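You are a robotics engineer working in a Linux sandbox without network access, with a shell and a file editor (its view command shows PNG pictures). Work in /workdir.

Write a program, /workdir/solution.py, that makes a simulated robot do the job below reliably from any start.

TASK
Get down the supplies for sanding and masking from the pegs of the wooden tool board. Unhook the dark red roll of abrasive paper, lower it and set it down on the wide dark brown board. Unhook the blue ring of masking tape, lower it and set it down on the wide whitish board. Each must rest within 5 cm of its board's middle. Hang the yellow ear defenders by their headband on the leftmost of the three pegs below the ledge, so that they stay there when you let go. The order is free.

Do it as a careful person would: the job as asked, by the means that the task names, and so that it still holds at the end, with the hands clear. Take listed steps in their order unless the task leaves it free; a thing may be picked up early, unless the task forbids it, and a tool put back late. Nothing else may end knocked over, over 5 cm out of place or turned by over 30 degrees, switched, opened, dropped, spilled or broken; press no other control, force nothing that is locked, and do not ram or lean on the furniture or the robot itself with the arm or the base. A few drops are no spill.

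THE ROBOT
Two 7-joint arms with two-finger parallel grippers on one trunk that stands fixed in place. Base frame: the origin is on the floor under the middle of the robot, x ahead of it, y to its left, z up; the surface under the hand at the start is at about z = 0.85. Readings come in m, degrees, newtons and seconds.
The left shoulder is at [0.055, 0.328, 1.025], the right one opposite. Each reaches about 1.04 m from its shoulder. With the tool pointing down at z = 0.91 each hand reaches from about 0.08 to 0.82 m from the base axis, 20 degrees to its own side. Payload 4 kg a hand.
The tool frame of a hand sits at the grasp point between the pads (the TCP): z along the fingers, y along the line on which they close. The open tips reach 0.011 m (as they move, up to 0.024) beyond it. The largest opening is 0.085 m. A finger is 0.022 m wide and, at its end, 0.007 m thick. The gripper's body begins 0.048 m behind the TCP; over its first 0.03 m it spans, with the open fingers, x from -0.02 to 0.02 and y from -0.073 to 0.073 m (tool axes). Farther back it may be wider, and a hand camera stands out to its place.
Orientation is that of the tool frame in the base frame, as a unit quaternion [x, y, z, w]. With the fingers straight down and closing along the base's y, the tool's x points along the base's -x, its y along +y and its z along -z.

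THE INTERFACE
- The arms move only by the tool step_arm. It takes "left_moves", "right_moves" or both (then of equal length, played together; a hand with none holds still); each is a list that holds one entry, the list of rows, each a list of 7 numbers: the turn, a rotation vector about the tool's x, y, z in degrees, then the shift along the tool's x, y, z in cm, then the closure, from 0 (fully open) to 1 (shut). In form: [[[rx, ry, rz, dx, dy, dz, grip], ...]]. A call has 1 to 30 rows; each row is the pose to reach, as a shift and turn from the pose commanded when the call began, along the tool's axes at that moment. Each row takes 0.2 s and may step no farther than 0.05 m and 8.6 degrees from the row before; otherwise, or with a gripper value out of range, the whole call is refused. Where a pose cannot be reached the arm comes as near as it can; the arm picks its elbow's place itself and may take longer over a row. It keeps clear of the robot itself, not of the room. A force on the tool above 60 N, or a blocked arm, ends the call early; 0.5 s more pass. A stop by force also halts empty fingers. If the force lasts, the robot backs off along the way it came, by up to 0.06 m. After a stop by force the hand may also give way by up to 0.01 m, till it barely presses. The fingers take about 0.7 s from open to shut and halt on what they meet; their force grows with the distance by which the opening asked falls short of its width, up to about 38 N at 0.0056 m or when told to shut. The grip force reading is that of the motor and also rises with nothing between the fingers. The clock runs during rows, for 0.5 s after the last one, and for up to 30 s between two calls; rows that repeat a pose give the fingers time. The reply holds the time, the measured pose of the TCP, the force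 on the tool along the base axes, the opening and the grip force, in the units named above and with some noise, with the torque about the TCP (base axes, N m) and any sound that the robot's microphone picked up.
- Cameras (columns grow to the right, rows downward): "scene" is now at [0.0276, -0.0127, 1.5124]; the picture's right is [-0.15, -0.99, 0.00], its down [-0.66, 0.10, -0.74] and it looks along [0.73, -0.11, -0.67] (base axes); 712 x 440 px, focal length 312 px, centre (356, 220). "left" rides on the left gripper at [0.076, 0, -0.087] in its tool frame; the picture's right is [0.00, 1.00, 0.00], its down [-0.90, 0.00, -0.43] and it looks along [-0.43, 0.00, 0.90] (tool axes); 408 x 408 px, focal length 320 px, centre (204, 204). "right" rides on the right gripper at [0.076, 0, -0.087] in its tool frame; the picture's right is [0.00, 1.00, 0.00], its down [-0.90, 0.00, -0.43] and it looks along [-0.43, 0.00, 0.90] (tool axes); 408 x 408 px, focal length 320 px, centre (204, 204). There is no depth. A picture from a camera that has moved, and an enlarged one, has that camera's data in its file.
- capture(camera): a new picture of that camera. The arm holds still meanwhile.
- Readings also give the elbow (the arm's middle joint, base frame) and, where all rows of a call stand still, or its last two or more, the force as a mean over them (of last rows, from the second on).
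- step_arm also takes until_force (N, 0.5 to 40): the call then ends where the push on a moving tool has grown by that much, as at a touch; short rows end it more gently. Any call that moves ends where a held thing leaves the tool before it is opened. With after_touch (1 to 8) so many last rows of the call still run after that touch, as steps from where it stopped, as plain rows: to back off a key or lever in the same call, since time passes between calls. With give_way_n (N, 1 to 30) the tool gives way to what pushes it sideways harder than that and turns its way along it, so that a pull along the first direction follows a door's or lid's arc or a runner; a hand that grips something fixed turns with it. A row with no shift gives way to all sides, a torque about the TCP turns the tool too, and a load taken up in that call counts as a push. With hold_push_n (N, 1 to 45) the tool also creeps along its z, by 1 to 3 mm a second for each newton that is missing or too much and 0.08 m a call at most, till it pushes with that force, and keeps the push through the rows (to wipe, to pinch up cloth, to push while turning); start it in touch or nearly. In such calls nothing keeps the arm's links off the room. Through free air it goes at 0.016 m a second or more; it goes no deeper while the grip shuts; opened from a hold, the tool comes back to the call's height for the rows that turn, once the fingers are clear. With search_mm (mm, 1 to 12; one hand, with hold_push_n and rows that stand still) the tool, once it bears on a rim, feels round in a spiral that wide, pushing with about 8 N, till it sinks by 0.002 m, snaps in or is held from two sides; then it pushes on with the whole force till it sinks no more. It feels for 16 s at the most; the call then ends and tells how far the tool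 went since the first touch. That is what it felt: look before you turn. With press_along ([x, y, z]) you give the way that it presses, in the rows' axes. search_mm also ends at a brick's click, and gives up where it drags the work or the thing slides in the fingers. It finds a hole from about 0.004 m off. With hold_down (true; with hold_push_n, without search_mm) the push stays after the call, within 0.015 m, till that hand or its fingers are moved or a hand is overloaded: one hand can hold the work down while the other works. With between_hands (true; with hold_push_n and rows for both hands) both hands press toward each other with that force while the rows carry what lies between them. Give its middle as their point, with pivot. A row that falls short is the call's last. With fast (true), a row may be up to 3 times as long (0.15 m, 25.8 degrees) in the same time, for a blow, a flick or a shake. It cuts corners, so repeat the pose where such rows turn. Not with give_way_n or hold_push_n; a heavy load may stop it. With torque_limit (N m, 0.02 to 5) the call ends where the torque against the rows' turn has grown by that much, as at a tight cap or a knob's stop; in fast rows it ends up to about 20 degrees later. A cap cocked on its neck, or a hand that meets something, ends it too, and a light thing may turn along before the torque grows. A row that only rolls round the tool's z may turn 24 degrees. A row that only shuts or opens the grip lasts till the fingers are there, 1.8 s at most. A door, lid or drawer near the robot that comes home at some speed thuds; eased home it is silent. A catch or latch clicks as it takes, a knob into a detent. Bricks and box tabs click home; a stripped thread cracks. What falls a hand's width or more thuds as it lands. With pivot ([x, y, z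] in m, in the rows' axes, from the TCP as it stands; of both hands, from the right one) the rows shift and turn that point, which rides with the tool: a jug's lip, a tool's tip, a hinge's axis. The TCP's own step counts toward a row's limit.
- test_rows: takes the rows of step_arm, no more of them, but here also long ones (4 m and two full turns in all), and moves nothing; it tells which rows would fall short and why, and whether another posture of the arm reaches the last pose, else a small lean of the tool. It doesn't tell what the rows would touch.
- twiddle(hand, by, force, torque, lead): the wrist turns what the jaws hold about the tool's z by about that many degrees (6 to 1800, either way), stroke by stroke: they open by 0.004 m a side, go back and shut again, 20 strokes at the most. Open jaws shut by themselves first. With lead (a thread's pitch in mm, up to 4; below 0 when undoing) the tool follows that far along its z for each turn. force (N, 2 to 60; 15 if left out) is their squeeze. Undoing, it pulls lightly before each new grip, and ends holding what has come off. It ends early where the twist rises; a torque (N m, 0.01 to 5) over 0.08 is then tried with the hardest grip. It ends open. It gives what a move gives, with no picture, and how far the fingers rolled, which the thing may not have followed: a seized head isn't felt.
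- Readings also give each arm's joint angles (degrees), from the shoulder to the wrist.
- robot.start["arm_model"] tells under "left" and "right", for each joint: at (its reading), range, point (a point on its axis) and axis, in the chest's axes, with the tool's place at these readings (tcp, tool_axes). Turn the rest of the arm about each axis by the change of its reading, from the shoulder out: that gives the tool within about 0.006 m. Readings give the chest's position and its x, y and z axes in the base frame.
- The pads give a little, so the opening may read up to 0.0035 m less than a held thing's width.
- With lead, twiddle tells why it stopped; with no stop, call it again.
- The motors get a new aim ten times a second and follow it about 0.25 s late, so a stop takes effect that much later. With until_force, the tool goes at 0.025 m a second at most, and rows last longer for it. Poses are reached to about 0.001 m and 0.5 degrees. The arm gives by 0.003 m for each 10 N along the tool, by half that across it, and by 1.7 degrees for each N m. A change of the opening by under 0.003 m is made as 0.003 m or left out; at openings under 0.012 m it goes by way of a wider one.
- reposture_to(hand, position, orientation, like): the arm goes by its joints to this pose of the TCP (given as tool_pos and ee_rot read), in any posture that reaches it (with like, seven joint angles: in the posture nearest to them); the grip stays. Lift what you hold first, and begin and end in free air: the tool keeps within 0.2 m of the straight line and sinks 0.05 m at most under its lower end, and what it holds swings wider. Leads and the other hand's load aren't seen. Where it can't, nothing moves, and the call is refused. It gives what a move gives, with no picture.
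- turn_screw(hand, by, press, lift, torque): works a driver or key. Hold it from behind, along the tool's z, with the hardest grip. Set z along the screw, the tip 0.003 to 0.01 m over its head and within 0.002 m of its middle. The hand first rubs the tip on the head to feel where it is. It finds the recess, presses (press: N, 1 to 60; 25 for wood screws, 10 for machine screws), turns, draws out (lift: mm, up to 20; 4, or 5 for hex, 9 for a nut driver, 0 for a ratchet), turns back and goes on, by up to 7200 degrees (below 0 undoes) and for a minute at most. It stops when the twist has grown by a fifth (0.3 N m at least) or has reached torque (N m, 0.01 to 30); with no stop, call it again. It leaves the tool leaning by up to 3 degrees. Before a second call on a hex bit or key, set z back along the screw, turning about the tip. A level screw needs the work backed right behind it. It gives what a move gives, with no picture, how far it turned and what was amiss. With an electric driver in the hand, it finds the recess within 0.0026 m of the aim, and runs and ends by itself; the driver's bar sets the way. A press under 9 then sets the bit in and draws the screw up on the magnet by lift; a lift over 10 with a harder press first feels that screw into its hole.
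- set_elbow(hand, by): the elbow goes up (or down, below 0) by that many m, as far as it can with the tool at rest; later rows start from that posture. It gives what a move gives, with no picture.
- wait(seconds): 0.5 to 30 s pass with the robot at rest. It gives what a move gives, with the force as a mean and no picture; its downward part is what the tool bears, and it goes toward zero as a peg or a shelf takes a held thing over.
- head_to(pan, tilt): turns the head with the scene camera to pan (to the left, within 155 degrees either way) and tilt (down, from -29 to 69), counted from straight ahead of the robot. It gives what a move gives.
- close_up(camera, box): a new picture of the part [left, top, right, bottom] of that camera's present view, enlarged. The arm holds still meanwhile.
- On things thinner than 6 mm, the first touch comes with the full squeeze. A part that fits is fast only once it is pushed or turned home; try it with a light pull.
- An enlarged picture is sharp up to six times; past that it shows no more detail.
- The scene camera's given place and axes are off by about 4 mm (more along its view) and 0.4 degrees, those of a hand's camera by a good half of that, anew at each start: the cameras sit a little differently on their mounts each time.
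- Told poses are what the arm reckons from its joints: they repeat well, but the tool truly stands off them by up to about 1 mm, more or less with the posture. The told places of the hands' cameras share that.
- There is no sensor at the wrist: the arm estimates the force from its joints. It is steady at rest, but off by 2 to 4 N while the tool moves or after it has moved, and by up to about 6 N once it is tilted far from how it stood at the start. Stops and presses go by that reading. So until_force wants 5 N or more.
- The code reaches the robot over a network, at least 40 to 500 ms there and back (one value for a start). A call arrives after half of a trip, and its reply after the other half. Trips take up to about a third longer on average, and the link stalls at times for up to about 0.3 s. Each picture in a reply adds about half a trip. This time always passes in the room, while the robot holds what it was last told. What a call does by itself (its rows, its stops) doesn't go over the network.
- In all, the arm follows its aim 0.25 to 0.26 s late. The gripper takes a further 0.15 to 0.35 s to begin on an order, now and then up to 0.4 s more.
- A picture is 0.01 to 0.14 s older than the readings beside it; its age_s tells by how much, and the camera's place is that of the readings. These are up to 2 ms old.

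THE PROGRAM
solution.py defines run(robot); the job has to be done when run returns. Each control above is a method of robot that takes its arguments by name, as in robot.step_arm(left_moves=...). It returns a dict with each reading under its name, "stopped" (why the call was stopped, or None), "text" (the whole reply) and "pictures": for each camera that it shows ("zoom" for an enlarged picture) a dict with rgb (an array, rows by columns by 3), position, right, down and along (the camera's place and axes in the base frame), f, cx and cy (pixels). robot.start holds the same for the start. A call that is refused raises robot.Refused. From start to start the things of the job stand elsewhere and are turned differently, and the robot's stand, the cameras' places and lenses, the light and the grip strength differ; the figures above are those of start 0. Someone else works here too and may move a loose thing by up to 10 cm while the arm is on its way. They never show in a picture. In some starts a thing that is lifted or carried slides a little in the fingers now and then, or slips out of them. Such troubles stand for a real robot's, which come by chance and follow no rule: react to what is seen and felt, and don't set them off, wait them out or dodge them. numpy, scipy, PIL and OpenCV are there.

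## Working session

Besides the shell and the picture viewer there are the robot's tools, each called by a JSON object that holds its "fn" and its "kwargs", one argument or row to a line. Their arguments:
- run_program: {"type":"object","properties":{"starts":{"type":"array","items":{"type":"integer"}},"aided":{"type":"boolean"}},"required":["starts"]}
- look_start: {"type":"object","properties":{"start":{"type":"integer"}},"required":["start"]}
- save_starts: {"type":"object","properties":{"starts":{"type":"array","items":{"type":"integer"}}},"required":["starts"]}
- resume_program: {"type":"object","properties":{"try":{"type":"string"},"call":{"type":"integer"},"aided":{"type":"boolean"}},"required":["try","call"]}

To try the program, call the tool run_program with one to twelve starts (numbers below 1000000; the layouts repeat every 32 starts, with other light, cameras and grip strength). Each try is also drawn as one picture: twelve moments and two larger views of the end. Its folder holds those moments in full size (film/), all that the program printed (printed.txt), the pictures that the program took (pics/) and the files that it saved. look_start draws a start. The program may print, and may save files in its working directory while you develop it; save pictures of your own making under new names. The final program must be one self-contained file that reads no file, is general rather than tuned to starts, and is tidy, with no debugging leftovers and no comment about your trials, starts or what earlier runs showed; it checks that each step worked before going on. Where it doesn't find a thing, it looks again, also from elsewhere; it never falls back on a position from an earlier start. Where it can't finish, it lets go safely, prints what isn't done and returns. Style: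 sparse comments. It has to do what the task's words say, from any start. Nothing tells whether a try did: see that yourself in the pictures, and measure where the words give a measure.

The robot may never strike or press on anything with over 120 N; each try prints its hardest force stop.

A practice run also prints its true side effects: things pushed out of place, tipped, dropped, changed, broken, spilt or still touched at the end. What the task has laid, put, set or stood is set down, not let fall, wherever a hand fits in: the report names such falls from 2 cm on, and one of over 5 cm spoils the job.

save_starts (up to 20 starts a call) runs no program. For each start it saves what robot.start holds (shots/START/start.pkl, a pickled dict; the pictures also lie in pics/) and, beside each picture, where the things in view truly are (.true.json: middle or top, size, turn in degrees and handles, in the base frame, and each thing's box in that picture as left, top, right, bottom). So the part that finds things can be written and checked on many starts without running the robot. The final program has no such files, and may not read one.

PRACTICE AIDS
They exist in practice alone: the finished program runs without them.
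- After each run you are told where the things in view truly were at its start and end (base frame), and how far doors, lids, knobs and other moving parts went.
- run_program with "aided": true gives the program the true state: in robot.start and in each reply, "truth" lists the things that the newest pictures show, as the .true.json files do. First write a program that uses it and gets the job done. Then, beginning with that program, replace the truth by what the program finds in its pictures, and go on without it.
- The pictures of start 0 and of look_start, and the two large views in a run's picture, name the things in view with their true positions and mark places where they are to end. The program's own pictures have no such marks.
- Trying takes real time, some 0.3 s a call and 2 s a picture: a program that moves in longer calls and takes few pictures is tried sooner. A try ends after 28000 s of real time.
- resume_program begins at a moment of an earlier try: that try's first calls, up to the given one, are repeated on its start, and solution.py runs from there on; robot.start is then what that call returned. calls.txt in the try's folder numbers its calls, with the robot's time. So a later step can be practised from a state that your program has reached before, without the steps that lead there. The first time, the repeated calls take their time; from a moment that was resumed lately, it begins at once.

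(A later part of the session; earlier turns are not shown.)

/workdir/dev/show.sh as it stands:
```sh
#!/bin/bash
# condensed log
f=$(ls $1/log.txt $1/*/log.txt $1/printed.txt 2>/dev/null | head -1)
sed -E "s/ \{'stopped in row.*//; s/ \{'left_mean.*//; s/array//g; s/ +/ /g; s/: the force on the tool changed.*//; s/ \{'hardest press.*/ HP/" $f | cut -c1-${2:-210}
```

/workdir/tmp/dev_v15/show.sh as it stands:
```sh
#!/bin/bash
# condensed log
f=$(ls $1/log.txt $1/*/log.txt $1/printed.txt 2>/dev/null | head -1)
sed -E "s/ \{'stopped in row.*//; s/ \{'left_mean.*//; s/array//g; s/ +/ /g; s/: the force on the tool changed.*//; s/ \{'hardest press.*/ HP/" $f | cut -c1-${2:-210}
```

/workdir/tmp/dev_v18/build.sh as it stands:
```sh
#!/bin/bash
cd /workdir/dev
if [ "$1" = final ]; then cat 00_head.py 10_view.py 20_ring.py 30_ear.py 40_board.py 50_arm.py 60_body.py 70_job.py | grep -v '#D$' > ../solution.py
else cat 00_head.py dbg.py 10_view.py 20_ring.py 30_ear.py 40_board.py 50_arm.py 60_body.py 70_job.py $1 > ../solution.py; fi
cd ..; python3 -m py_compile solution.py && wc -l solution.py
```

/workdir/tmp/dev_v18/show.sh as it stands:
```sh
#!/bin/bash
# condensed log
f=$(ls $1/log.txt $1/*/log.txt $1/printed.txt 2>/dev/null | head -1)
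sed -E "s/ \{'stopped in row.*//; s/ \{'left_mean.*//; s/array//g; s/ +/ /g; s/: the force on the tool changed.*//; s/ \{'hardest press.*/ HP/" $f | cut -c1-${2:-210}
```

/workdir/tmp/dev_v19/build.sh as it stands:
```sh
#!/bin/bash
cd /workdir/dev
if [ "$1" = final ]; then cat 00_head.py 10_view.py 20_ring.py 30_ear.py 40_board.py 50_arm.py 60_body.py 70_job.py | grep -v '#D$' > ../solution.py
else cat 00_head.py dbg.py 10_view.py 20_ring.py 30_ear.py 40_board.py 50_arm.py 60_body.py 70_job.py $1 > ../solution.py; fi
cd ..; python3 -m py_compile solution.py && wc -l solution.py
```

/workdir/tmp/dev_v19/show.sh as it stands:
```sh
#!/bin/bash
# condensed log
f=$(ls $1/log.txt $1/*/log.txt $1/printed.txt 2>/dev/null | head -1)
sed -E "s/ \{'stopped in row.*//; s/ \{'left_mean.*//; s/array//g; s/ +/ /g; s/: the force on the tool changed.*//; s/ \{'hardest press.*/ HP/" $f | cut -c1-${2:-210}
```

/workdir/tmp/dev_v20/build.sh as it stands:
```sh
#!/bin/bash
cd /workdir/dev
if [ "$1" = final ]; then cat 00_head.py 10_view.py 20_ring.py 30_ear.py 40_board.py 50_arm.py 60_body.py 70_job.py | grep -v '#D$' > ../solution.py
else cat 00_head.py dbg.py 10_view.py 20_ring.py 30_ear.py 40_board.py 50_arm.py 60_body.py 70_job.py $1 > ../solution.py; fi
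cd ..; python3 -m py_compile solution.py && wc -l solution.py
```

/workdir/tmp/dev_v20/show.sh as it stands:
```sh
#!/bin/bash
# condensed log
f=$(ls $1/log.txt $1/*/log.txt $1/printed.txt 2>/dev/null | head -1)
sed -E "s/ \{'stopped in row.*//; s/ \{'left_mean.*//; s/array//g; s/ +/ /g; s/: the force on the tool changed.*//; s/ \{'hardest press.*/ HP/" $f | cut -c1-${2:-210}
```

```bash
cd /workdir && for r in runs/026_start*; do echo == $r; dev/show.sh $r 150 | awk '/^INJECT/{f=1} f{print} /^on_peg/&&f{exit}'; done
```

```text
== runs/026_start132
INJECT early stop, mode 1
grip right 0.0204 0.0208 0.7 [4.1, -3.7, -0.2] None
play right 8 [ 0.8879 -0.1342 1.2406] at [ 0.8875 -0.1335 1.241 ] F [1.8, -3.1, -0.5] w 0.0208 t 186.4 
grip right 0 0.0104 38.4 [1.1, -2.1, 1.8] None
play right 6 [ 0.7787 -0.1338 1.2628] at [ 0.7782 -0.1347 1.2637] F [4.4, -3.2, -0.8] w 0.0104 t 190.0 
held [-0.0002 -0.0523 0.0077] 0.0015 [ 0.338 0.5255 -0.2887] 0.96
aim (-9.328068875806842, 2, 6, 0.027, 0.031, 0.7)
play right 5 [ 0.8728 -0.134 1.249 ] at [ 0.8729 -0.1327 1.2501] F [2.4, -2.1, -0.5] w 0.0104 t 192.6 
held [-0.0008 -0.0522 0.0084] 0.0016 [ 0.0148 0.2845 -0.687 ] 0.96
aim (-9.308798953380766, 0, 6, 0.027, 0.0277, 0.8)
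play right 2 [ 0.8864 -0.1342 1.2473] at [ 0.8869 -0.1345 1.2469] F [1.9, -1.3, -1.3] w 0.0104 t 194.1 
play right 16 [ 0.9497 -0.1342 1.2384] at [ 0.9496 -0.1344 1.2388] F [3.3, -1.1, -2.5] w 0.0104 t 197.9 
play right 2 [ 0.9466 -0.1344 1.2392] at [ 0.9457 -0.1337 1.2395] F [-5.7, -3.3, -0.7] w 0.0104 t 198.9 
play right 10 [ 0.9466 -0.1344 1.2032] at [ 0.947 -0.1334 1.2192] F [2.2, -3.1, 2.6] w 0.0104 t 201.2 stopped in row 8 (right hand)
grip right 0.0424 0.0424 0.1 [2.0, -3.5, 2.7] None
play right 8 [ 0.8877 -0.1338 1.2267] at [ 0.887 -0.134 1.2262] F [4.1, -1.1, -0.2] w 0.0424 t 206.0 
grip right 0 0.0 28.5 [4.0, -0.9, -0.1] None
go right [ 0.7665 -0.0976 1.1661] q [ 30. 33. -0. 100. -41. -50. 29.] got [ 32. 33. 2. 100. -41. -50. 28.] t 212.3 None
grip right 0.085 0.0852 0.1 [2.9, -3.5, 1.1] None
on_peg [-0.0015 0.0059 0.0014] 0.97 2.6751038455062015
== runs/026_start137
INJECT early stop, mode 1
grip left 0.0212 0.022 0.7 [2.0, 2.7, -7.4] None
play left 8 [0.8729 0.2166 1.2494] at [0.8729 0.2168 1.2489] F [1.9, 3.4, -7.8] w 0.022 t 190.6 
grip left 0 0.0108 23.0 [1.2, 2.1, -7.1] None
play left 6 [0.765 0.2184 1.2704] at [0.7647 0.2182 1.2689] F [1.6, 4.3, -7.5] w 0.0108 t 195.8 
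held [ 0.0015 -0.052 0.0161] 0.001 [ 0.6318 0.8182 -0.3916] 0.99
aim (-9.673730367513066, 0, 0, 0.027, 0.0251, 0.7)
play left 5 [0.8609 0.2163 1.2572] at [0.8613 0.2163 1.2585] F [1.9, 3.2, -8.1] w 0.0108 t 197.9 
held [ 0.0012 -0.052 0.0144] 0.0023 [ 0.5346 -0.0332 -0.3176] 0.98
aim (-9.72228666509782, 2, 0, 0.027, 0.0283, 0.5)
play left 2 [0.8774 0.2163 1.2543] at [0.8765 0.2161 1.2535] F [1.0, 3.2, -8.8] w 0.0108 t 199.6 
play left 17 [0.9408 0.2163 1.2454] at [0.9412 0.2167 1.2461] F [-0.6, 3.8, -9.2] w 0.0108 t 203.6 
play left 2 [0.9382 0.2167 1.2465] at [0.9382 0.2168 1.2455] F [2.3, 4.0, -8.5] w 0.0108 t 204.7 
play left 9 [0.9382 0.2167 1.2105] at [0.9385 0.217 1.2232] F [1.7, 3.8, -6.0] w 0.0108 t 207.2 stopped in row 9 (left hand)
grip left 0.042800000000000005 0.0433 0.0 [1.6, 3.5, -6.2] None
play left 8 [0.8791 0.217 1.2316] at [0.8786 0.2161 1.2319] F [2.3, 2.9, -7.1] w 0.0433 t 211.3 
grip left 0 0.0 18.7 [2.6, 2.5, -7.2] None
go left [0.7675 0.2503 1.1721] q [ 11. 27. -0. 110. -15. -48. 11.] got [ 11. 27. 0. 110. -15. -47. 10.] t 217.1 None
grip left 0.085 0.0853 0.0 [0.7, 5.1, -4.8] None
on_peg [0.0054 0.001 0.002 ] 0.97 4.090115128463555
== runs/026_start138
INJECT early stop, mode 0
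grip left 0.038400000000000004 0.0388 0.2 [0.7, 0.8, 1.8] None
play left 8 [0.9068 0.1106 1.2418] at [0.9066 0.1114 1.2405] F [0.8, 0.7, 1.6] w 0.0388 t 183.4 
grip left 0 0.0 18.9 [1.0, 0.7, 1.6] None
go left [0.8077 0.1475 1.1724] q [ 28. 34. 9. 96. -32. -43. 19.] got [ 29. 34. 10. 96. -31. -42. 19.] t 189.7 None
grip left 0.085 0.0853 0.0 [0.5, 1.4, -0.7] None
on_peg [-0.0015 0.0009 0.0017] 0.96 2.6726186110808836
== runs/026_start140
INJECT early stop, mode 0
grip left 0.0429 0.043 0.0 [1.9, 5.3, 5.8] None
play left 8 [0.9204 0.2176 1.2394] at [0.92 0.218 1.2397] F [2.4, 4.2, 7.5] w 0.043 t 214.7 
grip left 0 0.0 27.5 [2.3, 4.2, 7.4] None
go left [0.814 0.2483 1.1698] q [ 17. 32. 9. 101. -13. -43. 5.] got [ 17. 32. 10. 101. -12. -43. 3.] t 219.7 None
grip left 0.085 0.0847 0.0 [1.3, 4.6, 6.3] None
on_peg [0.0026 0.0055 0.0024] 0.96 6.010474716569745
== runs/026_start142
INJECT early stop, mode 1
grip left 0.0205 0.0213 0.5 [1.6, -1.3, 0.2] None
play left 8 [0.8723 0.1665 1.2506] at [0.8721 0.1663 1.2511] F [2.1, 0.2, -0.9] w 0.0213 t 198.8 
grip left 0 0.0099 20.4 [1.5, -0.2, 0.1] None
play left 6 [0.7635 0.167 1.2724] at [0.7641 0.1672 1.2725] F [2.7, -0.5, -1.6] w 0.0099 t 202.9 
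held [-0.0032 -0.0513 0.0282] 0.007 [-2.5717 -3.5031 -1.5615] 0.99
aim (-9.127542940033067, 4, 6, 0.027, 0.0152, 0.5)
play left 5 [0.855 0.164 1.2571] at [0.8547 0.1633 1.2574] F [2.4, -0.6, -0.7] w 0.0099 t 205.4 
held [-0.0029 -0.0515 0.0275] 0.0019 [ 0.5459 -0.2666 1.0739] 0.99
aim (-9.175238399589206, 4, 0, 0.027, 0.013, 0.4)
play left 2 [0.8669 0.1673 1.2552] at [0.8673 0.1676 1.2554] F [2.0, 0.4, -1.1] w 0.0099 t 208.0 
play left 16 [0.9303 0.1673 1.2463] at [0.9301 0.1675 1.2463] F [3.5, -0.5, -2.5] w 0.0099 t 212.8 
play left 2 [0.9271 0.1675 1.2467] at [0.9271 0.1675 1.2463] F [2.5, 0.9, -1.2] w 0.0099 t 213.9 
play left 9 [0.9271 0.1675 1.2107] at [0.9269 0.1676 1.2256] F [2.4, 0.6, 1.3] w 0.0099 t 216.3 stopped in row 8 (left hand)
grip left 0.0419 0.0417 0.1 [2.0, 1.2, -0.1] None
play left 8 [0.8675 0.1676 1.234 ] at [0.8676 0.1673 1.2341] F [0.9, 0.3, 1.7] w 0.0417 t 220.7 
grip left 0 0.0 16.9 [1.0, 0.3, 1.6] None
go left [0.7684 0.1964 1.1695] q [ 19. 29. 0. 107. -25. -49. 17.] got [ 18. 28. -1. 107. -25. -48. 18.] t 226.2 None
grip left 0.085 0.0852 0.1 [2.7, -0.2, 0.9] None
on_peg [0.004 0.0062 0.0022] 0.96 5.142418468039459
== runs/026_start143
INJECT early stop, mode 1
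grip left 0.0212 0.0216 0.6 [0.3, -1.3, -2.1] None
play left 8 [0.9276 0.1848 1.2423] at [0.927 0.1841 1.2421] F [2.8, -1.4, -4.7] w 0.0216 t 185.5 
grip left 0 0.0112 39.5 [2.0, -2.1, -2.4] None
play left 6 [0.8173 0.1834 1.2642] at [0.8167 0.1849 1.2645] F [2.0, -2.7, -4.7] w 0.0112 t 189.4 
held [-0.0002 0.052 0.0159] 0.0041 [-0.3162 -4.2004 1.6399] 0.99
aim (-9.21312180254726, 2, -6, 0.027, 0.0332, 0.8)
play left 5 [0.9145 0.187 1.2486] at [0.9153 0.1862 1.2491] F [1.0, -2.6, -4.4] w 0.0112 t 191.4 
held [-0.0004 0.052 0.0144] 0.0025 [-1.1299 0.2217 0.2055] 0.99
aim (-9.236370634128617, 2, -6, 0.027, 0.034, 0.8)
play left 2 [0.9298 0.1867 1.2465] at [0.9299 0.1867 1.2459] F [0.0, -1.7, -3.9] w 0.0112 t 192.8 
play left 16 [0.9931 0.1867 1.2375] at [0.9924 0.1873 1.2377] F [1.7, -1.8, -5.3] w 0.0112 t 196.6 
play left 2 [0.9894 0.1873 1.2381] at [0.9899 0.1869 1.2385] F [1.9, -1.4, -4.2] w 0.0112 t 197.7 
play left 10 [0.9894 0.1873 1.2021] at [0.9891 0.1878 1.2179] F [2.7, -3.0, -1.9] w 0.0112 t 200.0 stopped in row 9 (left hand)
grip left 0.0432 0.0435 0.1 [2.7, -3.2, -2.0] None
play left 8 [0.9297 0.1874 1.2261] at [0.9298 0.1868 1.2265] F [1.2, -2.1, -3.1] w 0.0435 t 203.9 
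grip left 0 0.0 29.5 [1.4, -1.9, -3.4] None
go left [0.8162 0.149 1.1662] q [ 17. 35. -8. 95. -33. -47. 29.] got [ 17. 36. -8. 95. -33. -47. 29.] t 208.3 None
grip left 0.085 0.0853 0.1 [1.9, -2.9, -2.7] None
on_peg [0.0032 0.0019 0.0025] 0.97 4.474111861858276
```

```bash
cd /workdir && dev/show.sh runs/026_start138 150 | awk '/^plan/{n++} n>=3{print} /^INJECT/{exit}' | tail -32; dev/build.sh
```

```text
play left 6 [0.8467 0.0945 1.2114] at [0.8464 0.095 1.2113] F [0.7, 1.6, -0.6] w 0.0853 t 135.2 
tip [0.9677 0.1475 1.2324] 0.22835314 was [0.9667 0.1495 1.2314]
play left 3 [0.7964 0.095 1.2113] at [0.7956 0.0952 1.2117] F [0.9, 0.6, 0.0] w 0.0853 t 136.4 
go left [0.2647 0.1184 1.0305] q [ 56. -3. -0. 114. 11. 66. 56.] got [ 55. -3. -1. 114. 11. 66. 56.] t 142.9 None
refit 1 [122.9 126.5 126.3] [0.96, 0.96, 0.96] [([0.3387, 0.1031, 0.876 ]), ([0.3369, 0.1023, 0.8817]), ([0.3364, 0.1022, 0.8823])]
track [0.3387 0.1031 0.876 ] [-0.9545 -0.2361 -0.1822] [-0.1769 -0.0437 0.9833] [0.96]
grip left 0.03 0.0295 0.1 [0.2, -0.5, -1.6] None
play left 4 [0.2759 0.122 0.9617] at [0.2761 0.1224 0.9618] F [0.1, 0.2, 1.8] w 0.0295 t 146.6 
refit 2 [ 97.2 101. 100.9] [0.95, 0.95, 0.95] [([0.3391, 0.1029, 0.876 ]), ([0.3368, 0.1019, 0.8821]), ([0.3367, 0.102 , 0.8824])]
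track [0.3391 0.1029 0.876 ] [-0.9543 -0.2368 -0.1822] [-0.1769 -0.0439 0.9833] [0.96, 0.95]
play left 3 [0.2834 0.1236 0.9223] at [0.2837 0.1243 0.9225] F [-0.6, 1.0, 1.1] w 0.0295 t 148.6 
refit 3 [77.6 81.1 81.1] [0.91, 0.92, 0.92] [([0.339, 0.103, 0.876]), ([0.3369, 0.102 , 0.8817]), ([0.3369, 0.1022, 0.8817])]
track [0.339 0.103 0.876] [-0.9544 -0.2364 -0.1822] [-0.1769 -0.0438 0.9833] [0.96, 0.94, 0.91]
play left 2 [0.284 0.1238 0.9184] at [0.2832 0.1236 0.9177] F [-1.8, 0.7, 0.2] w 0.0295 t 150.7 
play left 9 [0.2903 0.1254 0.883 ] at [0.2904 0.1253 0.8833] F [-1.2, -0.5, 1.0] w 0.0295 t 153.0 
grip left 0 0.0108 22.7 [-1.6, -0.2, 0.7] None
play left 12 [0.3703 0.1254 1.0133] at [0.3713 0.1255 1.014 ] F [-0.5, -0.6, -2.8] w 0.0136 t 157.5 
held [ 0.0063 -0.0505 0.0264] 0.0306 [-10.1459 16.1879 5.0049] 0.97
aim (-2.972214921822592, 10, 0, 0.0242, 0.0121, 3.3)
play left 30 [0.6902 0.1083 1.1549] at [0.6883 0.1088 1.1566] F [0.0, 0.9, -1.5] w 0.0097 t 164.4 
play left 19 [0.8077 0.1159 1.2736] at [0.809 0.1166 1.2726] F [0.5, 0.5, -2.9] w 0.0092 t 168.8 
sweep q [ 33. 26. 19. 74. 35. 11. -100.] got [ 43. 27. 37. 75. -12. 10. -60.]
held [ 0.0085 -0.0509 0.0343] 0.0172 [ 0.4004 1.1283 -10.1608] 0.99
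aim (-4.664731437612283, 8, 0, 0.027, 0.0108, 3.3)
play left 5 [0.8919 0.1098 1.2562] at [0.8924 0.1101 1.2567] F [-0.2, 1.0, -0.7] w 0.0088 t 170.6 
held [ 0.0083 -0.0518 0.0334] 0.0041 [ 2.8385 -1.1387 0.8337] 0.98
aim (-6.555029439176575, 8, 0, 0.027, 0.0164, 2.0)
play left 2 [0.9054 0.1107 1.2543] at [0.9041 0.1107 1.2547] F [-0.2, 0.8, -0.7] w 0.0088 t 172.6 
play left 17 [0.9688 0.1107 1.2454] at [0.969 0.1104 1.2457] F [-0.5, 0.9, -1.2] w 0.0064 t 176.5 
play left 2 [0.966 0.1104 1.2461] at [0.9664 0.1099 1.2465] F [-0.1, 0.4, -2.2] w 0.0064 t 177.4 
play left 4 [0.966 0.1104 1.2336] at [0.9662 0.1104 1.2333] F [1.2, 0.6, -0.7] w 0.0064 t 178.8 
INJECT early stop, mode 0
1426 solution.py
```

{"fn": "run_program", "kwargs": {
  "starts": [144,145,146,147,160,161,162,163,164,165,166,167]
}}

```text
start 144: the program ran to its end; ended at 202 s after 102 calls; force stops 0; side effects: none; picture: runs/027_start144/film.png
truly, at the start (base frame, m): abrasive roll middle [0.92, -0.15, 1.207], turned -78.0 degrees; walnut board middle [0.406, -0.354, 0.861], turned -29.0 degrees; masking tape middle [0.922, 0.1, 1.194], turned -103.0 degrees; ash board middle [0.55, -0.07, 0.86], turned -96.0 degrees; ear defenders middle [0.353, 0.027, 0.891], turned -161.0 degrees; left peg top [0.96, 0.1, 1.229], turned -90.0 degrees; walnut offcut middle [0.33, 0.42, 0.862], turned -90.0 degrees; ash offcut middle [0.265, 0.39, 0.862], turned -60.0 degrees; walnut block middle [0.43, 0.48, 0.867], turned -96.0 degrees; left dowel middle [0.57, 0.3, 0.898], slid to 0.0 (shut 0.0, open 0.014); dowelled rail middle [0.57, 0.23, 0.87], turned -90.0 degrees; drill guard middle [0.602, 0.602, 1.189], turned to 0.0 degrees (shut 0.0, open 100.0); ash block middle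 [0.45, 0.62, 0.867], turned -82.0 degrees; oak rail middle [0.52, -0.6, 0.865], turned -97.0 degrees; drill feed lever middle [0.674, 0.522, 1.376], turned to -0.0 degrees (shut 0.0, open 100.0); felt polishing block middle [0.7, -0.22, 0.871], turned -57.0 degrees
truly, at the end (base frame, m): abrasive roll middle [0.408, -0.351, 0.89], turned -41.0 degrees; walnut board middle [0.406, -0.354, 0.861], turned -29.0 degrees; masking tape middle [0.553, -0.067, 0.882], turned -84.0 degrees; ash board middle [0.55, -0.07, 0.86], turned -96.0 degrees; ear defenders middle [0.937, 0.101, 1.143], turned -88.0 degrees; left peg top [0.96, 0.1, 1.229], turned -90.0 degrees; ash offcut middle [0.265, 0.39, 0.862], turned -60.0 degrees; walnut offcut middle [0.33, 0.42, 0.862], turned -90.0 degrees; walnut block middle [0.43, 0.48, 0.867], turned -96.0 degrees; drill guard middle [0.602, 0.602, 1.189], turned to 0.0 degrees (shut 0.0, open 100.0); drill stop button middle [0.584, 0.584, 1.325], slid to -0.0 (shut 0.0, open 0.004); drill start button middle [0.584, 0.616, 1.325], slid to -0.0 (shut 0.0, open 0.004); ash block middle [0.45, 0.62, 0.867], turned -82.0 degrees; drill chuck middle [0.65, 0.6, 1.192], turned to 0.0 degrees (shut 0.0, open 360.0); drill quill middle [0.65, 0.6, 1.284], slid to -0.0 (shut 0.0, open 0.06); oak rail middle [0.52, -0.6, 0.865], turned -97.0 degrees
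truly, parts that move: left dowel slides from 0 (shut) to 14 (open) mm: 0 at the start, 0 to 0 on the way, 0 at the end; drill guard turns from 0 (shut) to 100 (open) degrees: 0 at the start, 0 to 0 on the way, 0 at the end; drill feed lever turns from 0 (shut) to 100 (open) degrees: -0 at the start, -0 to -0 on the way, -0 at the end; middle bench drawer slides from 0 (shut) to 360 (open) mm: 0 at the start, 0 to 0 on the way, 0 at the end; drill stop button slides from 0 (shut) to 4 (open) mm: -0 at the start, -0 to -0 on the way, -0 at the end; drill start button slides from 0 (shut) to 4 (open) mm: -0 at the start, -0 to -0 on the way, -0 at the end; drill chuck turns from 0 (shut) to 360 (open) degrees: 0 at the start, 0 to 0 on the way, 0 at the end; drill quill slides from 0 (shut) to 60 (open) mm: -0 at the start, -0 to -0 on the way, -0 at the end
All done.

start 145: the program ran to its end; ended at 221 s after 101 calls; force stops 0; side effects: none; picture: runs/027_start145/film.png
truly, at the start (base frame, m): abrasive roll middle [0.92, -0.25, 1.207], turned -78.0 degrees; walnut board middle [0.512, -0.445, 0.861], turned 90.0 degrees; masking tape middle [0.922, 0.0, 1.194], turned -103.0 degrees; ash board middle [0.55, -0.17, 0.86], turned -96.0 degrees; ear defenders middle [0.35, -0.07, 0.891], turned 162.0 degrees; left peg top [0.96, 0.0, 1.229], turned -90.0 degrees; walnut offcut middle [0.33, 0.32, 0.862], turned -90.0 degrees; walnut block middle [0.43, 0.38, 0.867], turned -96.0 degrees; ash offcut middle [0.265, 0.29, 0.862], turned -60.0 degrees; ash block middle [0.45, 0.52, 0.867], turned -82.0 degrees; left dowel middle [0.57, 0.2, 0.898], slid to 0.0 (shut 0.0, open 0.014); dowelled rail middle [0.57, 0.13, 0.87], turned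 -90.0 degrees; felt polishing block middle [0.7, -0.32, 0.871], turned -57.0 degrees; middle bench drawer middle [0.429, -0.375, 0.695], slid to 0.0 (shut 0.0, open 0.36); sanding block middle [0.68, -0.15, 0.865], turned -73.0 degrees
truly, at the end (base frame, m): abrasive roll middle [0.515, -0.446, 0.89], turned -104.0 degrees; walnut board middle [0.512, -0.445, 0.861], turned 90.0 degrees; masking tape middle [0.552, -0.171, 0.882], turned -89.0 degrees; ash board middle [0.55, -0.17, 0.86], turned -96.0 degrees; ear defenders middle [0.941, 0.001, 1.143], turned -89.0 degrees; left peg top [0.96, 0.0, 1.229], turned -90.0 degrees; walnut offcut middle [0.33, 0.32, 0.862], turned -90.0 degrees; ash offcut middle [0.265, 0.29, 0.862], turned -60.0 degrees; walnut block middle [0.43, 0.38, 0.867], turned -96.0 degrees; ash block middle [0.45, 0.52, 0.867], turned -82.0 degrees
truly, parts that move: left dowel slides from 0 (shut) to 14 (open) mm: 0 at the start, 0 to 0 on the way, 0 at the end; middle bench drawer slides from 0 (shut) to 360 (open) mm: 0 at the start, 0 to 0 on the way, 0 at the end; left bench drawer slides from 0 (shut) to 360 (open) mm: 0 at the start, 0 to 0 on the way, 0 at the end
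All done.

start 146: the program ran to its end; ended at 217 s after 103 calls; force stops 0; side effects: none; picture: runs/027_start146/film.png
truly, at the start (base frame, m): abrasive roll middle [0.92, -0.25, 1.207], turned -78.0 degrees; walnut board middle [0.395, -0.416, 0.861], turned 174.0 degrees; masking tape middle [0.922, 0.0, 1.194], turned -103.0 degrees; ash board middle [0.418, -0.232, 0.86], turned 179.0 degrees; ear defenders middle [0.362, -0.005, 0.891], turned 143.0 degrees; left peg top [0.96, 0.0, 1.229], turned -90.0 degrees; walnut offcut middle [0.33, 0.32, 0.862], turned -90.0 degrees; walnut block middle [0.43, 0.38, 0.867], turned -96.0 degrees; ash offcut middle [0.265, 0.29, 0.862], turned -60.0 degrees; ash block middle [0.45, 0.52, 0.867], turned -82.0 degrees; left dowel middle [0.57, 0.2, 0.898], slid to 0.0 (shut 0.0, open 0.014); dowelled rail middle [0.57, 0.13, 0.87], turned -90.0 degrees; right dowel middle [0.57, 0.06, 0.898], slid to 0.0 (shut 0.0, open 0.014); felt polishing block middle [0.7, -0.32, 0.871], turned -57.0 degrees; middle bench drawer middle [0.429, -0.375, 0.695], slid to 0.0 (shut 0.0, open 0.36); sanding block middle [0.68, -0.15, 0.865], turned -73.0 degrees
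truly, at the end (base frame, m): abrasive roll middle [0.396, -0.417, 0.89], turned 159.0 degrees; walnut board middle [0.395, -0.416, 0.861], turned 173.0 degrees; masking tape middle [0.419, -0.229, 0.882], turned 8.0 degrees; ash board middle [0.418, -0.232, 0.86], turned 179.0 degrees; ear defenders middle [0.944, -0.001, 1.143], turned -89.0 degrees; left peg top [0.96, 0.0, 1.229], turned -90.0 degrees; walnut offcut middle [0.33, 0.32, 0.862], turned -90.0 degrees; walnut block middle [0.43, 0.38, 0.867], turned -96.0 degrees; ash block middle [0.45, 0.52, 0.867], turned -82.0 degrees
truly, parts that move: left dowel slides from 0 (shut) to 14 (open) mm: 0 at the start, 0 to 0 on the way, 0 at the end; right dowel slides from 0 (shut) to 14 (open) mm: 0 at the start, 0 to 0 on the way, 0 at the end; middle bench drawer slides from 0 (shut) to 360 (open) mm: 0 at the start, 0 to 0 on the way, 0 at the end; left bench drawer slides from 0 (shut) to 360 (open) mm: 0 at the start, 0 to 0 on the way, 0 at the end
All done.

start 147: the program ran to its end; ended at 206 s after 101 calls; force stops 0; side effects: none; picture: runs/027_start147/film.png
truly, at the start (base frame, m): abrasive roll middle [0.92, -0.05, 1.207], turned -78.0 degrees; walnut board middle [0.386, -0.255, 0.861], turned 23.0 degrees; masking tape middle [0.922, 0.2, 1.194], turned -103.0 degrees; ash board middle [0.55, 0.03, 0.86], turned -96.0 degrees; ear defenders middle [0.323, 0.303, 0.891], turned -36.0 degrees; left peg top [0.96, 0.2, 1.229], turned -90.0 degrees; left dowel middle [0.57, 0.4, 0.898], slid to 0.0 (shut 0.0, open 0.014); right dowel middle [0.57, 0.26, 0.898], slid to 0.0 (shut 0.0, open 0.014); dowelled rail middle [0.57, 0.33, 0.87], turned -90.0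 degrees; ash offcut middle [0.265, 0.49, 0.862], turned -60.0 degrees; walnut offcut middle [0.33, 0.52, 0.862], turned -90.0 degrees; oak rail middle [0.52, -0.5, 0.865], turned -97.0 degrees; walnut block middle [0.43, 0.58, 0.867], turned -96.0 degrees; glue brush middle [0.62, -0.48, 0.857], turned -90.0 degrees; wooden mallet middle [0.7, 0.31, 0.88], turned -87.0 degrees; glue pot middle [0.7, -0.44, 0.873], turned -90.0 degrees
truly, at the end (base frame, m): abrasive roll middle [0.387, -0.255, 0.89], turned -168.0 degrees; walnut board middle [0.386, -0.255, 0.861], turned 23.0 degrees; masking tape middle [0.551, 0.03, 0.882], turned -91.0 degrees; ash board middle [0.55, 0.03, 0.86], turned -96.0 degrees; ear defenders middle [0.939, 0.201, 1.143], turned -89.0 degrees; left peg top [0.96, 0.2, 1.229], turned -90.0 degrees; ash offcut middle [0.265, 0.49, 0.862], turned -60.0 degrees; walnut offcut middle [0.33, 0.52, 0.862], turned -90.0 degrees; walnut block middle [0.43, 0.58, 0.867], turned -96.0 degrees; oak rail middle [0.52, -0.5, 0.865], turned -97.0 degrees; left dowel middle [0.57, 0.4, 0.898], slid to 0.0 (shut 0.0, open 0.014); drill guard middle [0.602, 0.702, 1.189], turned to 0.0 degrees (shut 0.0, open 100.0); dowelled rail middle [0.57, 0.33, 0.87], turned -90.0 degrees
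truly, parts that move: left dowel slides from 0 (shut) to 14 (open) mm: 0 at the start, 0 to 0 on the way, 0 at the end; right dowel slides from 0 (shut) to 14 (open) mm: 0 at the start, 0 to 0 on the way, 0 at the end; drill guard turns from 0 (shut) to 100 (open) degrees: 0 at the start, 0 to 0 on the way, 0 at the end; drill feed lever turns from 0 (shut) to 100 (open) degrees: -0 at the start, -0 to -0 on the way, -0 at the end
All done.

start 160: the program ran to its end; ended at 210 s after 104 calls; force stops 0; side effects: none; picture: runs/027_start160/film.png
truly, at the start (base frame, m): abrasive roll middle [0.92, -0.25, 1.207], turned -78.0 degrees; walnut board middle [0.491, -0.449, 0.861], turned 93.0 degrees; masking tape middle [0.922, 0.0, 1.194], turned -103.0 degrees; ash board middle [0.521, -0.177, 0.86], turned -86.0 degrees; ear defenders middle [0.316, 0.128, 0.891], turned -11.0 degrees; left peg top [0.96, 0.0, 1.229], turned -90.0 degrees; walnut offcut middle [0.33, 0.32, 0.862], turned -90.0 degrees; walnut block middle [0.43, 0.38, 0.867], turned -96.0 degrees; drill guard middle [0.602, 0.502, 1.189], turned to 0.0 degrees (shut 0.0, open 100.0); ash offcut middle [0.265, 0.29, 0.862], turned -60.0 degrees; drill chuck middle [0.65, 0.5, 1.192], turned to 0.0 degrees (shut 0.0, open 360.0); ash block middle [0.45, 0.52, 0.867], turned -82.0 degrees; left dowel middle [0.57, 0.2, 0.898], slid to 0.0 (shut 0.0, open 0.014); drill quill middle [0.65, 0.5, 1.284], slid to -0.0 (shut 0.0, open 0.06); dowelled rail middle [0.57, 0.13, 0.87], turned -90.0 degrees; drill feed lever middle [0.674, 0.422, 1.376], turned to -0.0 degrees (shut 0.0, open 100.0)
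truly, at the end (base frame, m): abrasive roll middle [0.484, -0.443, 0.89], turned -115.0 degrees; walnut board middle [0.491, -0.449, 0.861], turned 93.0 degrees; masking tape middle [0.526, -0.175, 0.882], turned -74.0 degrees; ash board middle [0.521, -0.177, 0.86], turned -86.0 degrees; ear defenders middle [0.935, 0.001, 1.144], turned -93.0 degrees; left peg top [0.96, 0.0, 1.229], turned -90.0 degrees; drill guard middle [0.602, 0.502, 1.189], turned to 0.0 degrees (shut 0.0, open 100.0); walnut offcut middle [0.33, 0.32, 0.862], turned -90.0 degrees; ash offcut middle [0.265, 0.29, 0.862], turned -60.0 degrees; walnut block middle [0.43, 0.38, 0.867], turned -96.0 degrees; ash block middle [0.45, 0.52, 0.867], turned -82.0 degrees; drill chuck middle [0.65, 0.5, 1.192], turned to 0.0 degrees (shut 0.0, open 360.0); drill quill middle [0.65, 0.5, 1.284], slid to -0.0 (shut 0.0, open 0.06); drill feed lever middle [0.674, 0.422, 1.376], turned to -0.0 degrees (shut 0.0, open 100.0)
truly, parts that move: drill guard turns from 0 (shut) to 100 (open) degrees: 0 at the start, 0 to 0 on the way, 0 at the end; drill chuck turns from 0 (shut) to 360 (open) degrees: 0 at the start, 0 to 0 on the way, 0 at the end; left dowel slides from 0 (shut) to 14 (open) mm: 0 at the start, 0 to 0 on the way, 0 at the end; drill quill slides from 0 (shut) to 60 (open) mm: -0 at the start, -0 to -0 on the way, -0 at the end; drill feed lever turns from 0 (shut) to 100 (open) degrees: -0 at the start, -0 to -0 on the way, -0 at the end; middle bench drawer slides from 0 (shut) to 360 (open) mm: 0 at the start, 0 to 0 on the way, 0 at the end; left bench drawer slides from 0 (shut) to 360 (open) mm: 0 at the start, 0 to 0 on the way, 0 at the end
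All done.

start 161: the program ran to its end; ended at 260 s after 125 calls; force stops 0; side effects: none; picture: runs/027_start161/film.png
truly, at the start (base frame, m): abrasive roll middle [0.92, -0.05, 1.207], turned -78.0 degrees; walnut board middle [0.409, -0.167, 0.861], turned -48.0 degrees; masking tape middle [0.922, 0.2, 1.194], turned -103.0 degrees; ash board middle [0.404, 0.073, 0.86], turned -173.0 degrees; ear defenders middle [0.322, 0.284, 0.891], turned 148.0 degrees; left peg top [0.96, 0.2, 1.229], turned -90.0 degrees; left dowel middle [0.57, 0.4, 0.898], slid to 0.0 (shut 0.0, open 0.014); right dowel middle [0.57, 0.26, 0.898], slid to 0.0 (shut 0.0, open 0.014); dowelled rail middle [0.57, 0.33, 0.87], turned -90.0 degrees; ash offcut middle [0.265, 0.49, 0.862], turned -60.0 degrees; walnut offcut middle [0.33, 0.52, 0.862], turned -90.0 degrees; oak rail middle [0.52, -0.5, 0.865], turned -97.0 degrees; walnut block middle [0.43, 0.58, 0.867], turned -96.0 degrees; glue brush middle [0.62, -0.48, 0.857], turned -90.0 degrees; wooden mallet middle [0.7, 0.31, 0.88], turned -87.0 degrees; glue pot middle [0.7, -0.44, 0.873], turned -90.0 degrees
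truly, at the end (base frame, m): abrasive roll middle [0.409, -0.166, 0.89], turned -60.0 degrees; walnut board middle [0.409, -0.167, 0.861], turned -48.0 degrees; masking tape middle [0.403, 0.069, 0.882], turned -160.0 degrees; ash board middle [0.404, 0.073, 0.86], turned -173.0 degrees; ear defenders middle [0.953, 0.199, 1.143], turned 86.0 degrees; left peg top [0.96, 0.2, 1.229], turned -90.0 degrees; ash offcut middle [0.265, 0.49, 0.862], turned -60.0 degrees; walnut offcut middle [0.33, 0.52, 0.862], turned -90.0 degrees; walnut block middle [0.43, 0.58, 0.867], turned -96.0 degrees; oak rail middle [0.52, -0.5, 0.865], turned -97.0 degrees; drill guard middle [0.602, 0.702, 1.189], turned to 0.0 degrees (shut 0.0, open 100.0); drill stop button middle [0.584, 0.684, 1.325], slid to -0.0 (shut 0.0, open 0.004); drill start button middle [0.584, 0.716, 1.325], slid to -0.0 (shut 0.0, open 0.004)
truly, parts that move: left dowel slides from 0 (shut) to 14 (open) mm: 0 at the start, 0 to 0 on the way, 0 at the end; right dowel slides from 0 (shut) to 14 (open) mm: 0 at the start, 0 to 0 on the way, -0 at the end; drill guard turns from 0 (shut) to 100 (open) degrees: 0 at the start, 0 to 0 on the way, 0 at the end; drill stop button slides from 0 (shut) to 4 (open) mm: -0 at the start, -0 to -0 on the way, -0 at the end; drill start button slides from 0 (shut) to 4 (open) mm: -0 at the start, -0 to -0 on the way, -0 at the end; middle bench drawer slides from 0 (shut) to 360 (open) mm: 0 at the start, 0 to 0 on the way, 0 at the end; left bench drawer slides from 0 (shut) to 360 (open) mm: 0 at the start, 0 to 0 on the way, 0 at the end; drill feed lever turns from 0 (shut) to 100 (open) degrees: -0 at the start, -0 to -0 on the way, -0 at the end
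ear defenders onto the leftmost peg: it slipped out of the fingers
All done.

start 162: the program ran to its end; ended at 210 s after 101 calls; force stops 0; side effects: none; picture: runs/027_start162/film.png
truly, at the start (base frame, m): abrasive roll middle [0.92, 0.05, 1.207], turned -78.0 degrees; walnut board middle [0.391, -0.124, 0.861], turned 35.0 degrees; masking tape middle [0.922, 0.3, 1.194], turned -103.0 degrees; ash board middle [0.55, 0.13, 0.86], turned -96.0 degrees; ear defenders middle [0.324, 0.146, 0.891], turned 158.0 degrees; left peg top [0.96, 0.3, 1.229], turned -90.0 degrees; right dowel middle [0.57, 0.36, 0.898], slid to 0.0 (shut 0.0, open 0.014); oak rail middle [0.52, -0.4, 0.865], turned -97.0 degrees; dowelled rail middle [0.57, 0.43, 0.87], turned -90.0 degrees; glue brush middle [0.62, -0.38, 0.857], turned -90.0 degrees; ash offcut middle [0.265, 0.59, 0.862], turned -60.0 degrees; wood shaving middle [0.49, -0.6, 0.852], turned -128.0 degrees; wooden mallet middle [0.7, 0.41, 0.88], turned -87.0 degrees; glue pot middle [0.7, -0.34, 0.873], turned -90.0 degrees; sanding block middle [0.68, 0.15, 0.865], turned -73.0 degrees
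truly, at the end (base frame, m): abrasive roll middle [0.391, -0.124, 0.89], turned -157.0 degrees; walnut board middle [0.391, -0.124, 0.861], turned 35.0 degrees; masking tape middle [0.55, 0.13, 0.882], turned -91.0 degrees; ash board middle [0.55, 0.13, 0.86], turned -96.0 degrees; ear defenders middle [0.939, 0.3, 1.143], turned -88.0 degrees; left peg top [0.96, 0.3, 1.229], turned -90.0 degrees; ash offcut middle [0.265, 0.59, 0.862], turned -60.0 degrees; walnut offcut middle [0.33, 0.62, 0.862], turned -90.0 degrees; oak rail middle [0.52, -0.4, 0.865], turned -97.0 degrees; walnut block middle [0.43, 0.68, 0.867], turned -96.0 degrees; wood shaving middle [0.49, -0.6, 0.852], turned -128.0 degrees; dowelled rail middle [0.57, 0.43, 0.87], turned -90.0 degrees
truly, parts that move: right dowel slides from 0 (shut) to 14 (open) mm: 0 at the start, 0 to 0 on the way, 0 at the end; middle bench drawer slides from 0 (shut) to 360 (open) mm: 0 at the start, 0 to 0 on the way, 0 at the end; drill feed lever turns from 0 (shut) to 100 (open) degrees: -0 at the start, -0 to -0 on the way, -0 at the end
All done.

start 163: the program ran to its end; ended at 212 s after 102 calls; force stops 0; side effects: none; picture: runs/027_start163/film.png
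truly, at the start (base frame, m): abrasive roll middle [0.92, -0.25, 1.207], turned -78.0 degrees; walnut board middle [0.394, -0.369, 0.861], turned 3.0 degrees; masking tape middle [0.922, 0.0, 1.194], turned -103.0 degrees; ash board middle [0.384, -0.16, 0.86], turned 16.0 degrees; ear defenders middle [0.384, 0.121, 0.891], turned -169.0 degrees; left peg top [0.96, 0.0, 1.229], turned -90.0 degrees; walnut offcut middle [0.33, 0.32, 0.862], turned -90.0 degrees; walnut block middle [0.43, 0.38, 0.867], turned -96.0 degrees; ash offcut middle [0.265, 0.29, 0.862], turned -60.0 degrees; ash block middle [0.45, 0.52, 0.867], turned -82.0 degrees; left dowel middle [0.57, 0.2, 0.898], slid to 0.0 (shut 0.0, open 0.014); dowelled rail middle [0.57, 0.13, 0.87], turned -90.0 degrees; right dowel middle [0.57, 0.06, 0.898], slid to 0.0 (shut 0.0, open 0.014); felt polishing block middle [0.7, -0.32, 0.871], turned -57.0 degrees; middle bench drawer middle [0.429, -0.375, 0.695], slid to 0.0 (shut 0.0, open 0.36); sanding block middle [0.68, -0.15, 0.865], turned -73.0 degrees
truly, at the end (base frame, m): abrasive roll middle [0.393, -0.372, 0.89], turned 172.0 degrees; walnut board middle [0.394, -0.369, 0.861], turned 3.0 degrees; masking tape middle [0.388, -0.163, 0.882], turned -157.0 degrees; ash board middle [0.384, -0.16, 0.86], turned 16.0 degrees; ear defenders middle [0.934, -0.001, 1.144], turned -87.0 degrees; left peg top [0.96, 0.0, 1.229], turned -90.0 degrees; walnut offcut middle [0.33, 0.32, 0.862], turned -90.0 degrees; ash offcut middle [0.265, 0.29, 0.862], turned -60.0 degrees; walnut block middle [0.43, 0.38, 0.867], turned -96.0 degrees; ash block middle [0.45, 0.52, 0.867], turned -82.0 degrees
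truly, parts that move: left dowel slides from 0 (shut) to 14 (open) mm: 0 at the start, 0 to 0 on the way, 0 at the end; right dowel slides from 0 (shut) to 14 (open) mm: 0 at the start, 0 to 0 on the way, 0 at the end; middle bench drawer slides from 0 (shut) to 360 (open) mm: 0 at the start, 0 to 0 on the way, 0 at the end
All done.

start 164: the program ran to its end; ended at 227 s after 101 calls; force stops 0; side effects: none; picture: runs/027_start164/film.png
truly, at the start (base frame, m): abrasive roll middle [0.92, -0.35, 1.207], turned -78.0 degrees; walnut board middle [0.458, -0.545, 0.861], turned -166.0 degrees; masking tape middle [0.922, -0.1, 1.194], turned -103.0 degrees; ash board middle [0.55, -0.27, 0.86], turned -96.0 degrees; ear defenders middle [0.325, -0.124, 0.891], turned 124.0 degrees; left peg top [0.96, -0.1, 1.229], turned -90.0 degrees; walnut block middle [0.43, 0.28, 0.867], turned -96.0 degrees; ash block middle [0.45, 0.42, 0.867], turned -82.0 degrees; walnut offcut middle [0.33, 0.22, 0.862], turned -90.0 degrees; ash offcut middle [0.265, 0.19, 0.862], turned -60.0 degrees; left dowel middle [0.57, 0.1, 0.898], slid to 0.0 (shut 0.0, open 0.014); sanding block middle [0.68, -0.25, 0.865], turned -73.0 degrees; right dowel middle [0.57, -0.04, 0.898], slid to 0.0 (shut 0.0, open 0.014); felt polishing block middle [0.7, -0.42, 0.871], turned -57.0 degrees; dowelled rail middle [0.57, 0.03, 0.87], turned -90.0 degrees
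truly, at the end (base frame, m): abrasive roll middle [0.461, -0.543, 0.89], turned -176.0 degrees; walnut board middle [0.458, -0.545, 0.861], turned -166.0 degrees; masking tape middle [0.55, -0.272, 0.882], turned -89.0 degrees; ash board middle [0.55, -0.27, 0.86], turned -96.0 degrees; ear defenders middle [0.94, -0.101, 1.144], turned -85.0 degrees; left peg top [0.96, -0.1, 1.229], turned -90.0 degrees; ash block middle [0.45, 0.42, 0.867], turned -82.0 degrees; walnut block middle [0.43, 0.28, 0.867], turned -96.0 degrees; walnut offcut middle [0.33, 0.22, 0.862], turned -90.0 degrees; ash offcut middle [0.265, 0.19, 0.862], turned -60.0 degrees
truly, parts that move: left dowel slides from 0 (shut) to 14 (open) mm: 0 at the start, 0 to 0 on the way, 0 at the end; right dowel slides from 0 (shut) to 14 (open) mm: 0 at the start, 0 to 0 on the way, 0 at the end; middle bench drawer slides from 0 (shut) to 360 (open) mm: 0 at the start, 0 to 0 on the way, 0 at the end; left bench drawer slides from 0 (shut) to 360 (open) mm: 0 at the start, 0 to 0 on the way, 0 at the end
All done.

start 165: the program ran to its end; ended at 211 s after 108 calls; force stops 0; side effects: none; picture: runs/027_start165/film.png
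truly, at the start (base frame, m): abrasive roll middle [0.92, -0.35, 1.207], turned -78.0 degrees; walnut board middle [0.502, -0.569, 0.861], turned 8.0 degrees; masking tape middle [0.922, -0.1, 1.194], turned -103.0 degrees; ash board middle [0.55, -0.27, 0.86], turned -96.0 degrees; ear defenders middle [0.324, -0.156, 0.891], turned -30.0 degrees; left peg top [0.96, -0.1, 1.229], turned -90.0 degrees; drill guard middle [0.602, 0.402, 1.189], turned to 0.0 degrees (shut 0.0, open 100.0); walnut block middle [0.43, 0.28, 0.867], turned -96.0 degrees; ash block middle [0.45, 0.42, 0.867], turned -82.0 degrees; drill chuck middle [0.65, 0.4, 1.192], turned to 0.0 degrees (shut 0.0, open 360.0); walnut offcut middle [0.33, 0.22, 0.862], turned -90.0 degrees; ash offcut middle [0.265, 0.19, 0.862], turned -60.0 degrees; left dowel middle [0.57, 0.1, 0.898], slid to 0.0 (shut 0.0, open 0.014); drill feed lever middle [0.674, 0.322, 1.376], turned to -0.0 degrees (shut 0.0, open 100.0); sanding block middle [0.68, -0.25, 0.865], turned -73.0 degrees; felt polishing block middle [0.7, -0.42, 0.871], turned -57.0 degrees
truly, at the end (base frame, m): abrasive roll middle [0.501, -0.568, 0.89], turned 178.0 degrees; walnut board middle [0.502, -0.569, 0.861], turned 8.0 degrees; masking tape middle [0.551, -0.27, 0.882], turned -90.0 degrees; ash board middle [0.55, -0.27, 0.86], turned -96.0 degrees; ear defenders middle [0.941, -0.101, 1.144], turned -85.0 degrees; left peg top [0.96, -0.1, 1.229], turned -90.0 degrees; drill guard middle [0.602, 0.402, 1.189], turned to 0.0 degrees (shut 0.0, open 100.0); ash block middle [0.45, 0.42, 0.867], turned -82.0 degrees; drill chuck middle [0.65, 0.4, 1.192], turned to 0.0 degrees (shut 0.0, open 360.0); walnut block middle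 [0.43, 0.28, 0.867], turned -96.0 degrees; walnut offcut middle [0.33, 0.22, 0.862], turned -90.0 degrees; ash offcut middle [0.265, 0.19, 0.862], turned -60.0 degrees
truly, parts that move: drill guard turns from 0 (shut) to 100 (open) degrees: 0 at the start, 0 to 0 on the way, 0 at the end; drill chuck turns from 0 (shut) to 360 (open) degrees: 0 at the start, 0 to 0 on the way, 0 at the end; left dowel slides from 0 (shut) to 14 (open) mm: 0 at the start, 0 to 0 on the way, 0 at the end; drill feed lever turns from 0 (shut) to 100 (open) degrees: -0 at the start, -0 to -0 on the way, -0 at the end; middle bench drawer slides from 0 (shut) to 360 (open) mm: 0 at the start, 0 to 0 on the way, 0 at the end; right dowel slides from 0 (shut) to 14 (open) mm: 0 at the start, 0 to 0 on the way, 0 at the end; left bench drawer slides from 0 (shut) to 360 (open) mm: 0 at the start, 0 to 0 on the way, 0 at the end
All done.

start 166: the program ran to its end; ended at 204 s after 106 calls; force stops 0; side effects: none; picture: runs/027_start166/film.png
truly, at the start (base frame, m): abrasive roll middle [0.92, -0.25, 1.207], turned -78.0 degrees; walnut board middle [0.483, -0.413, 0.861], turned -13.0 degrees; masking tape middle [0.922, 0.0, 1.194], turned -103.0 degrees; ash board middle [0.55, -0.17, 0.86], turned -96.0 degrees; ear defenders middle [0.35, -0.239, 0.891], turned 91.0 degrees; left peg top [0.96, 0.0, 1.229], turned -90.0 degrees; walnut offcut middle [0.33, 0.32, 0.862], turned -90.0 degrees; walnut block middle [0.43, 0.38, 0.867], turned -96.0 degrees; ash offcut middle [0.265, 0.29, 0.862], turned -60.0 degrees; ash block middle [0.45, 0.52, 0.867], turned -82.0 degrees; left dowel middle [0.57, 0.2, 0.898], slid to 0.0 (shut 0.0, open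 0.014); dowelled rail middle [0.57, 0.13, 0.87], turned -90.0 degrees; right dowel middle [0.57, 0.06, 0.898], slid to 0.0 (shut 0.0, open 0.014); felt polishing block middle [0.7, -0.32, 0.871], turned -57.0 degrees; middle bench drawer middle [0.429, -0.375, 0.695], slid to 0.0 (shut 0.0, open 0.36); sanding block middle [0.68, -0.15, 0.865], turned -73.0 degrees
truly, at the end (base frame, m): abrasive roll middle [0.483, -0.412, 0.89], turned -24.0 degrees; walnut board middle [0.483, -0.413, 0.861], turned -13.0 degrees; masking tape middle [0.553, -0.169, 0.882], turned -91.0 degrees; ash board middle [0.55, -0.17, 0.86], turned -96.0 degrees; ear defenders middle [0.942, 0.002, 1.143], turned -101.0 degrees; left peg top [0.96, 0.0, 1.229], turned -90.0 degrees; walnut offcut middle [0.33, 0.32, 0.862], turned -90.0 degrees; walnut block middle [0.43, 0.38, 0.867], turned -96.0 degrees; ash block middle [0.45, 0.52, 0.867], turned -82.0 degrees
truly, parts that move: left dowel slides from 0 (shut) to 14 (open) mm: 0 at the start, 0 to 0 on the way, 0 at the end; right dowel slides from 0 (shut) to 14 (open) mm: 0 at the start, 0 to 0 on the way, 0 at the end; middle bench drawer slides from 0 (shut) to 360 (open) mm: 0 at the start, 0 to 0 on the way, 0 at the end
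All done.

start 167: the program ran to its end; ended at 208 s after 103 calls; force stops 0; side effects: none; picture: runs/027_start167/film.png
truly, at the start (base frame, m): abrasive roll middle [0.92, -0.15, 1.207], turned -78.0 degrees; walnut board middle [0.425, -0.356, 0.861], turned 147.0 degrees; masking tape middle [0.922, 0.1, 1.194], turned -103.0 degrees; ash board middle [0.55, -0.07, 0.86], turned -96.0 degrees; ear defenders middle [0.336, 0.089, 0.891], turned -136.0 degrees; left peg top [0.96, 0.1, 1.229], turned -90.0 degrees; walnut offcut middle [0.33, 0.42, 0.862], turned -90.0 degrees; ash offcut middle [0.265, 0.39, 0.862], turned -60.0 degrees; walnut block middle [0.43, 0.48, 0.867], turned -96.0 degrees; left dowel middle [0.57, 0.3, 0.898], slid to 0.0 (shut 0.0, open 0.014); dowelled rail middle [0.57, 0.23, 0.87], turned -90.0 degrees; right dowel middle [0.57, 0.16, 0.898], slid to 0.0 (shut 0.0, open 0.014); ash block middle [0.45, 0.62, 0.867], turned -82.0 degrees; oak rail middle [0.52, -0.6, 0.865], turned -97.0 degrees; felt polishing block middle [0.7, -0.22, 0.871], turned -57.0 degrees; oil dish middle [0.72, -0.37, 0.873], turned -90.0 degrees
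truly, at the end (base frame, m): abrasive roll middle [0.425, -0.357, 0.89], turned -45.0 degrees; walnut board middle [0.425, -0.356, 0.861], turned 147.0 degrees; masking tape middle [0.549, -0.068, 0.882], turned -91.0 degrees; ash board middle [0.55, -0.07, 0.86], turned -96.0 degrees; ear defenders middle [0.935, 0.098, 1.144], turned -87.0 degrees; left peg top [0.96, 0.1, 1.229], turned -90.0 degrees; ash offcut middle [0.265, 0.39, 0.862], turned -60.0 degrees; walnut offcut middle [0.33, 0.42, 0.862], turned -90.0 degrees; walnut block middle [0.43, 0.48, 0.867], turned -96.0 degrees; ash block middle [0.45, 0.62, 0.867], turned -82.0 degrees; oak rail middle [0.52, -0.6, 0.865], turned -97.0 degrees; left dowel middle [0.57, 0.3, 0.898], slid to 0.0 (shut 0.0, open 0.014)
truly, parts that move: left dowel slides from 0 (shut) to 14 (open) mm: 0 at the start, 0 to 0 on the way, 0 at the end; right dowel slides from 0 (shut) to 14 (open) mm: 0 at the start, 0 to 0 on the way, 0 at the end; middle bench drawer slides from 0 (shut) to 360 (open) mm: 0 at the start, 0 to 0 on the way, 0 at the end; left bench drawer slides from 0 (shut) to 360 (open) mm: 0 at the start, 0 to 0 on the way, 0 at the end
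All done.
```

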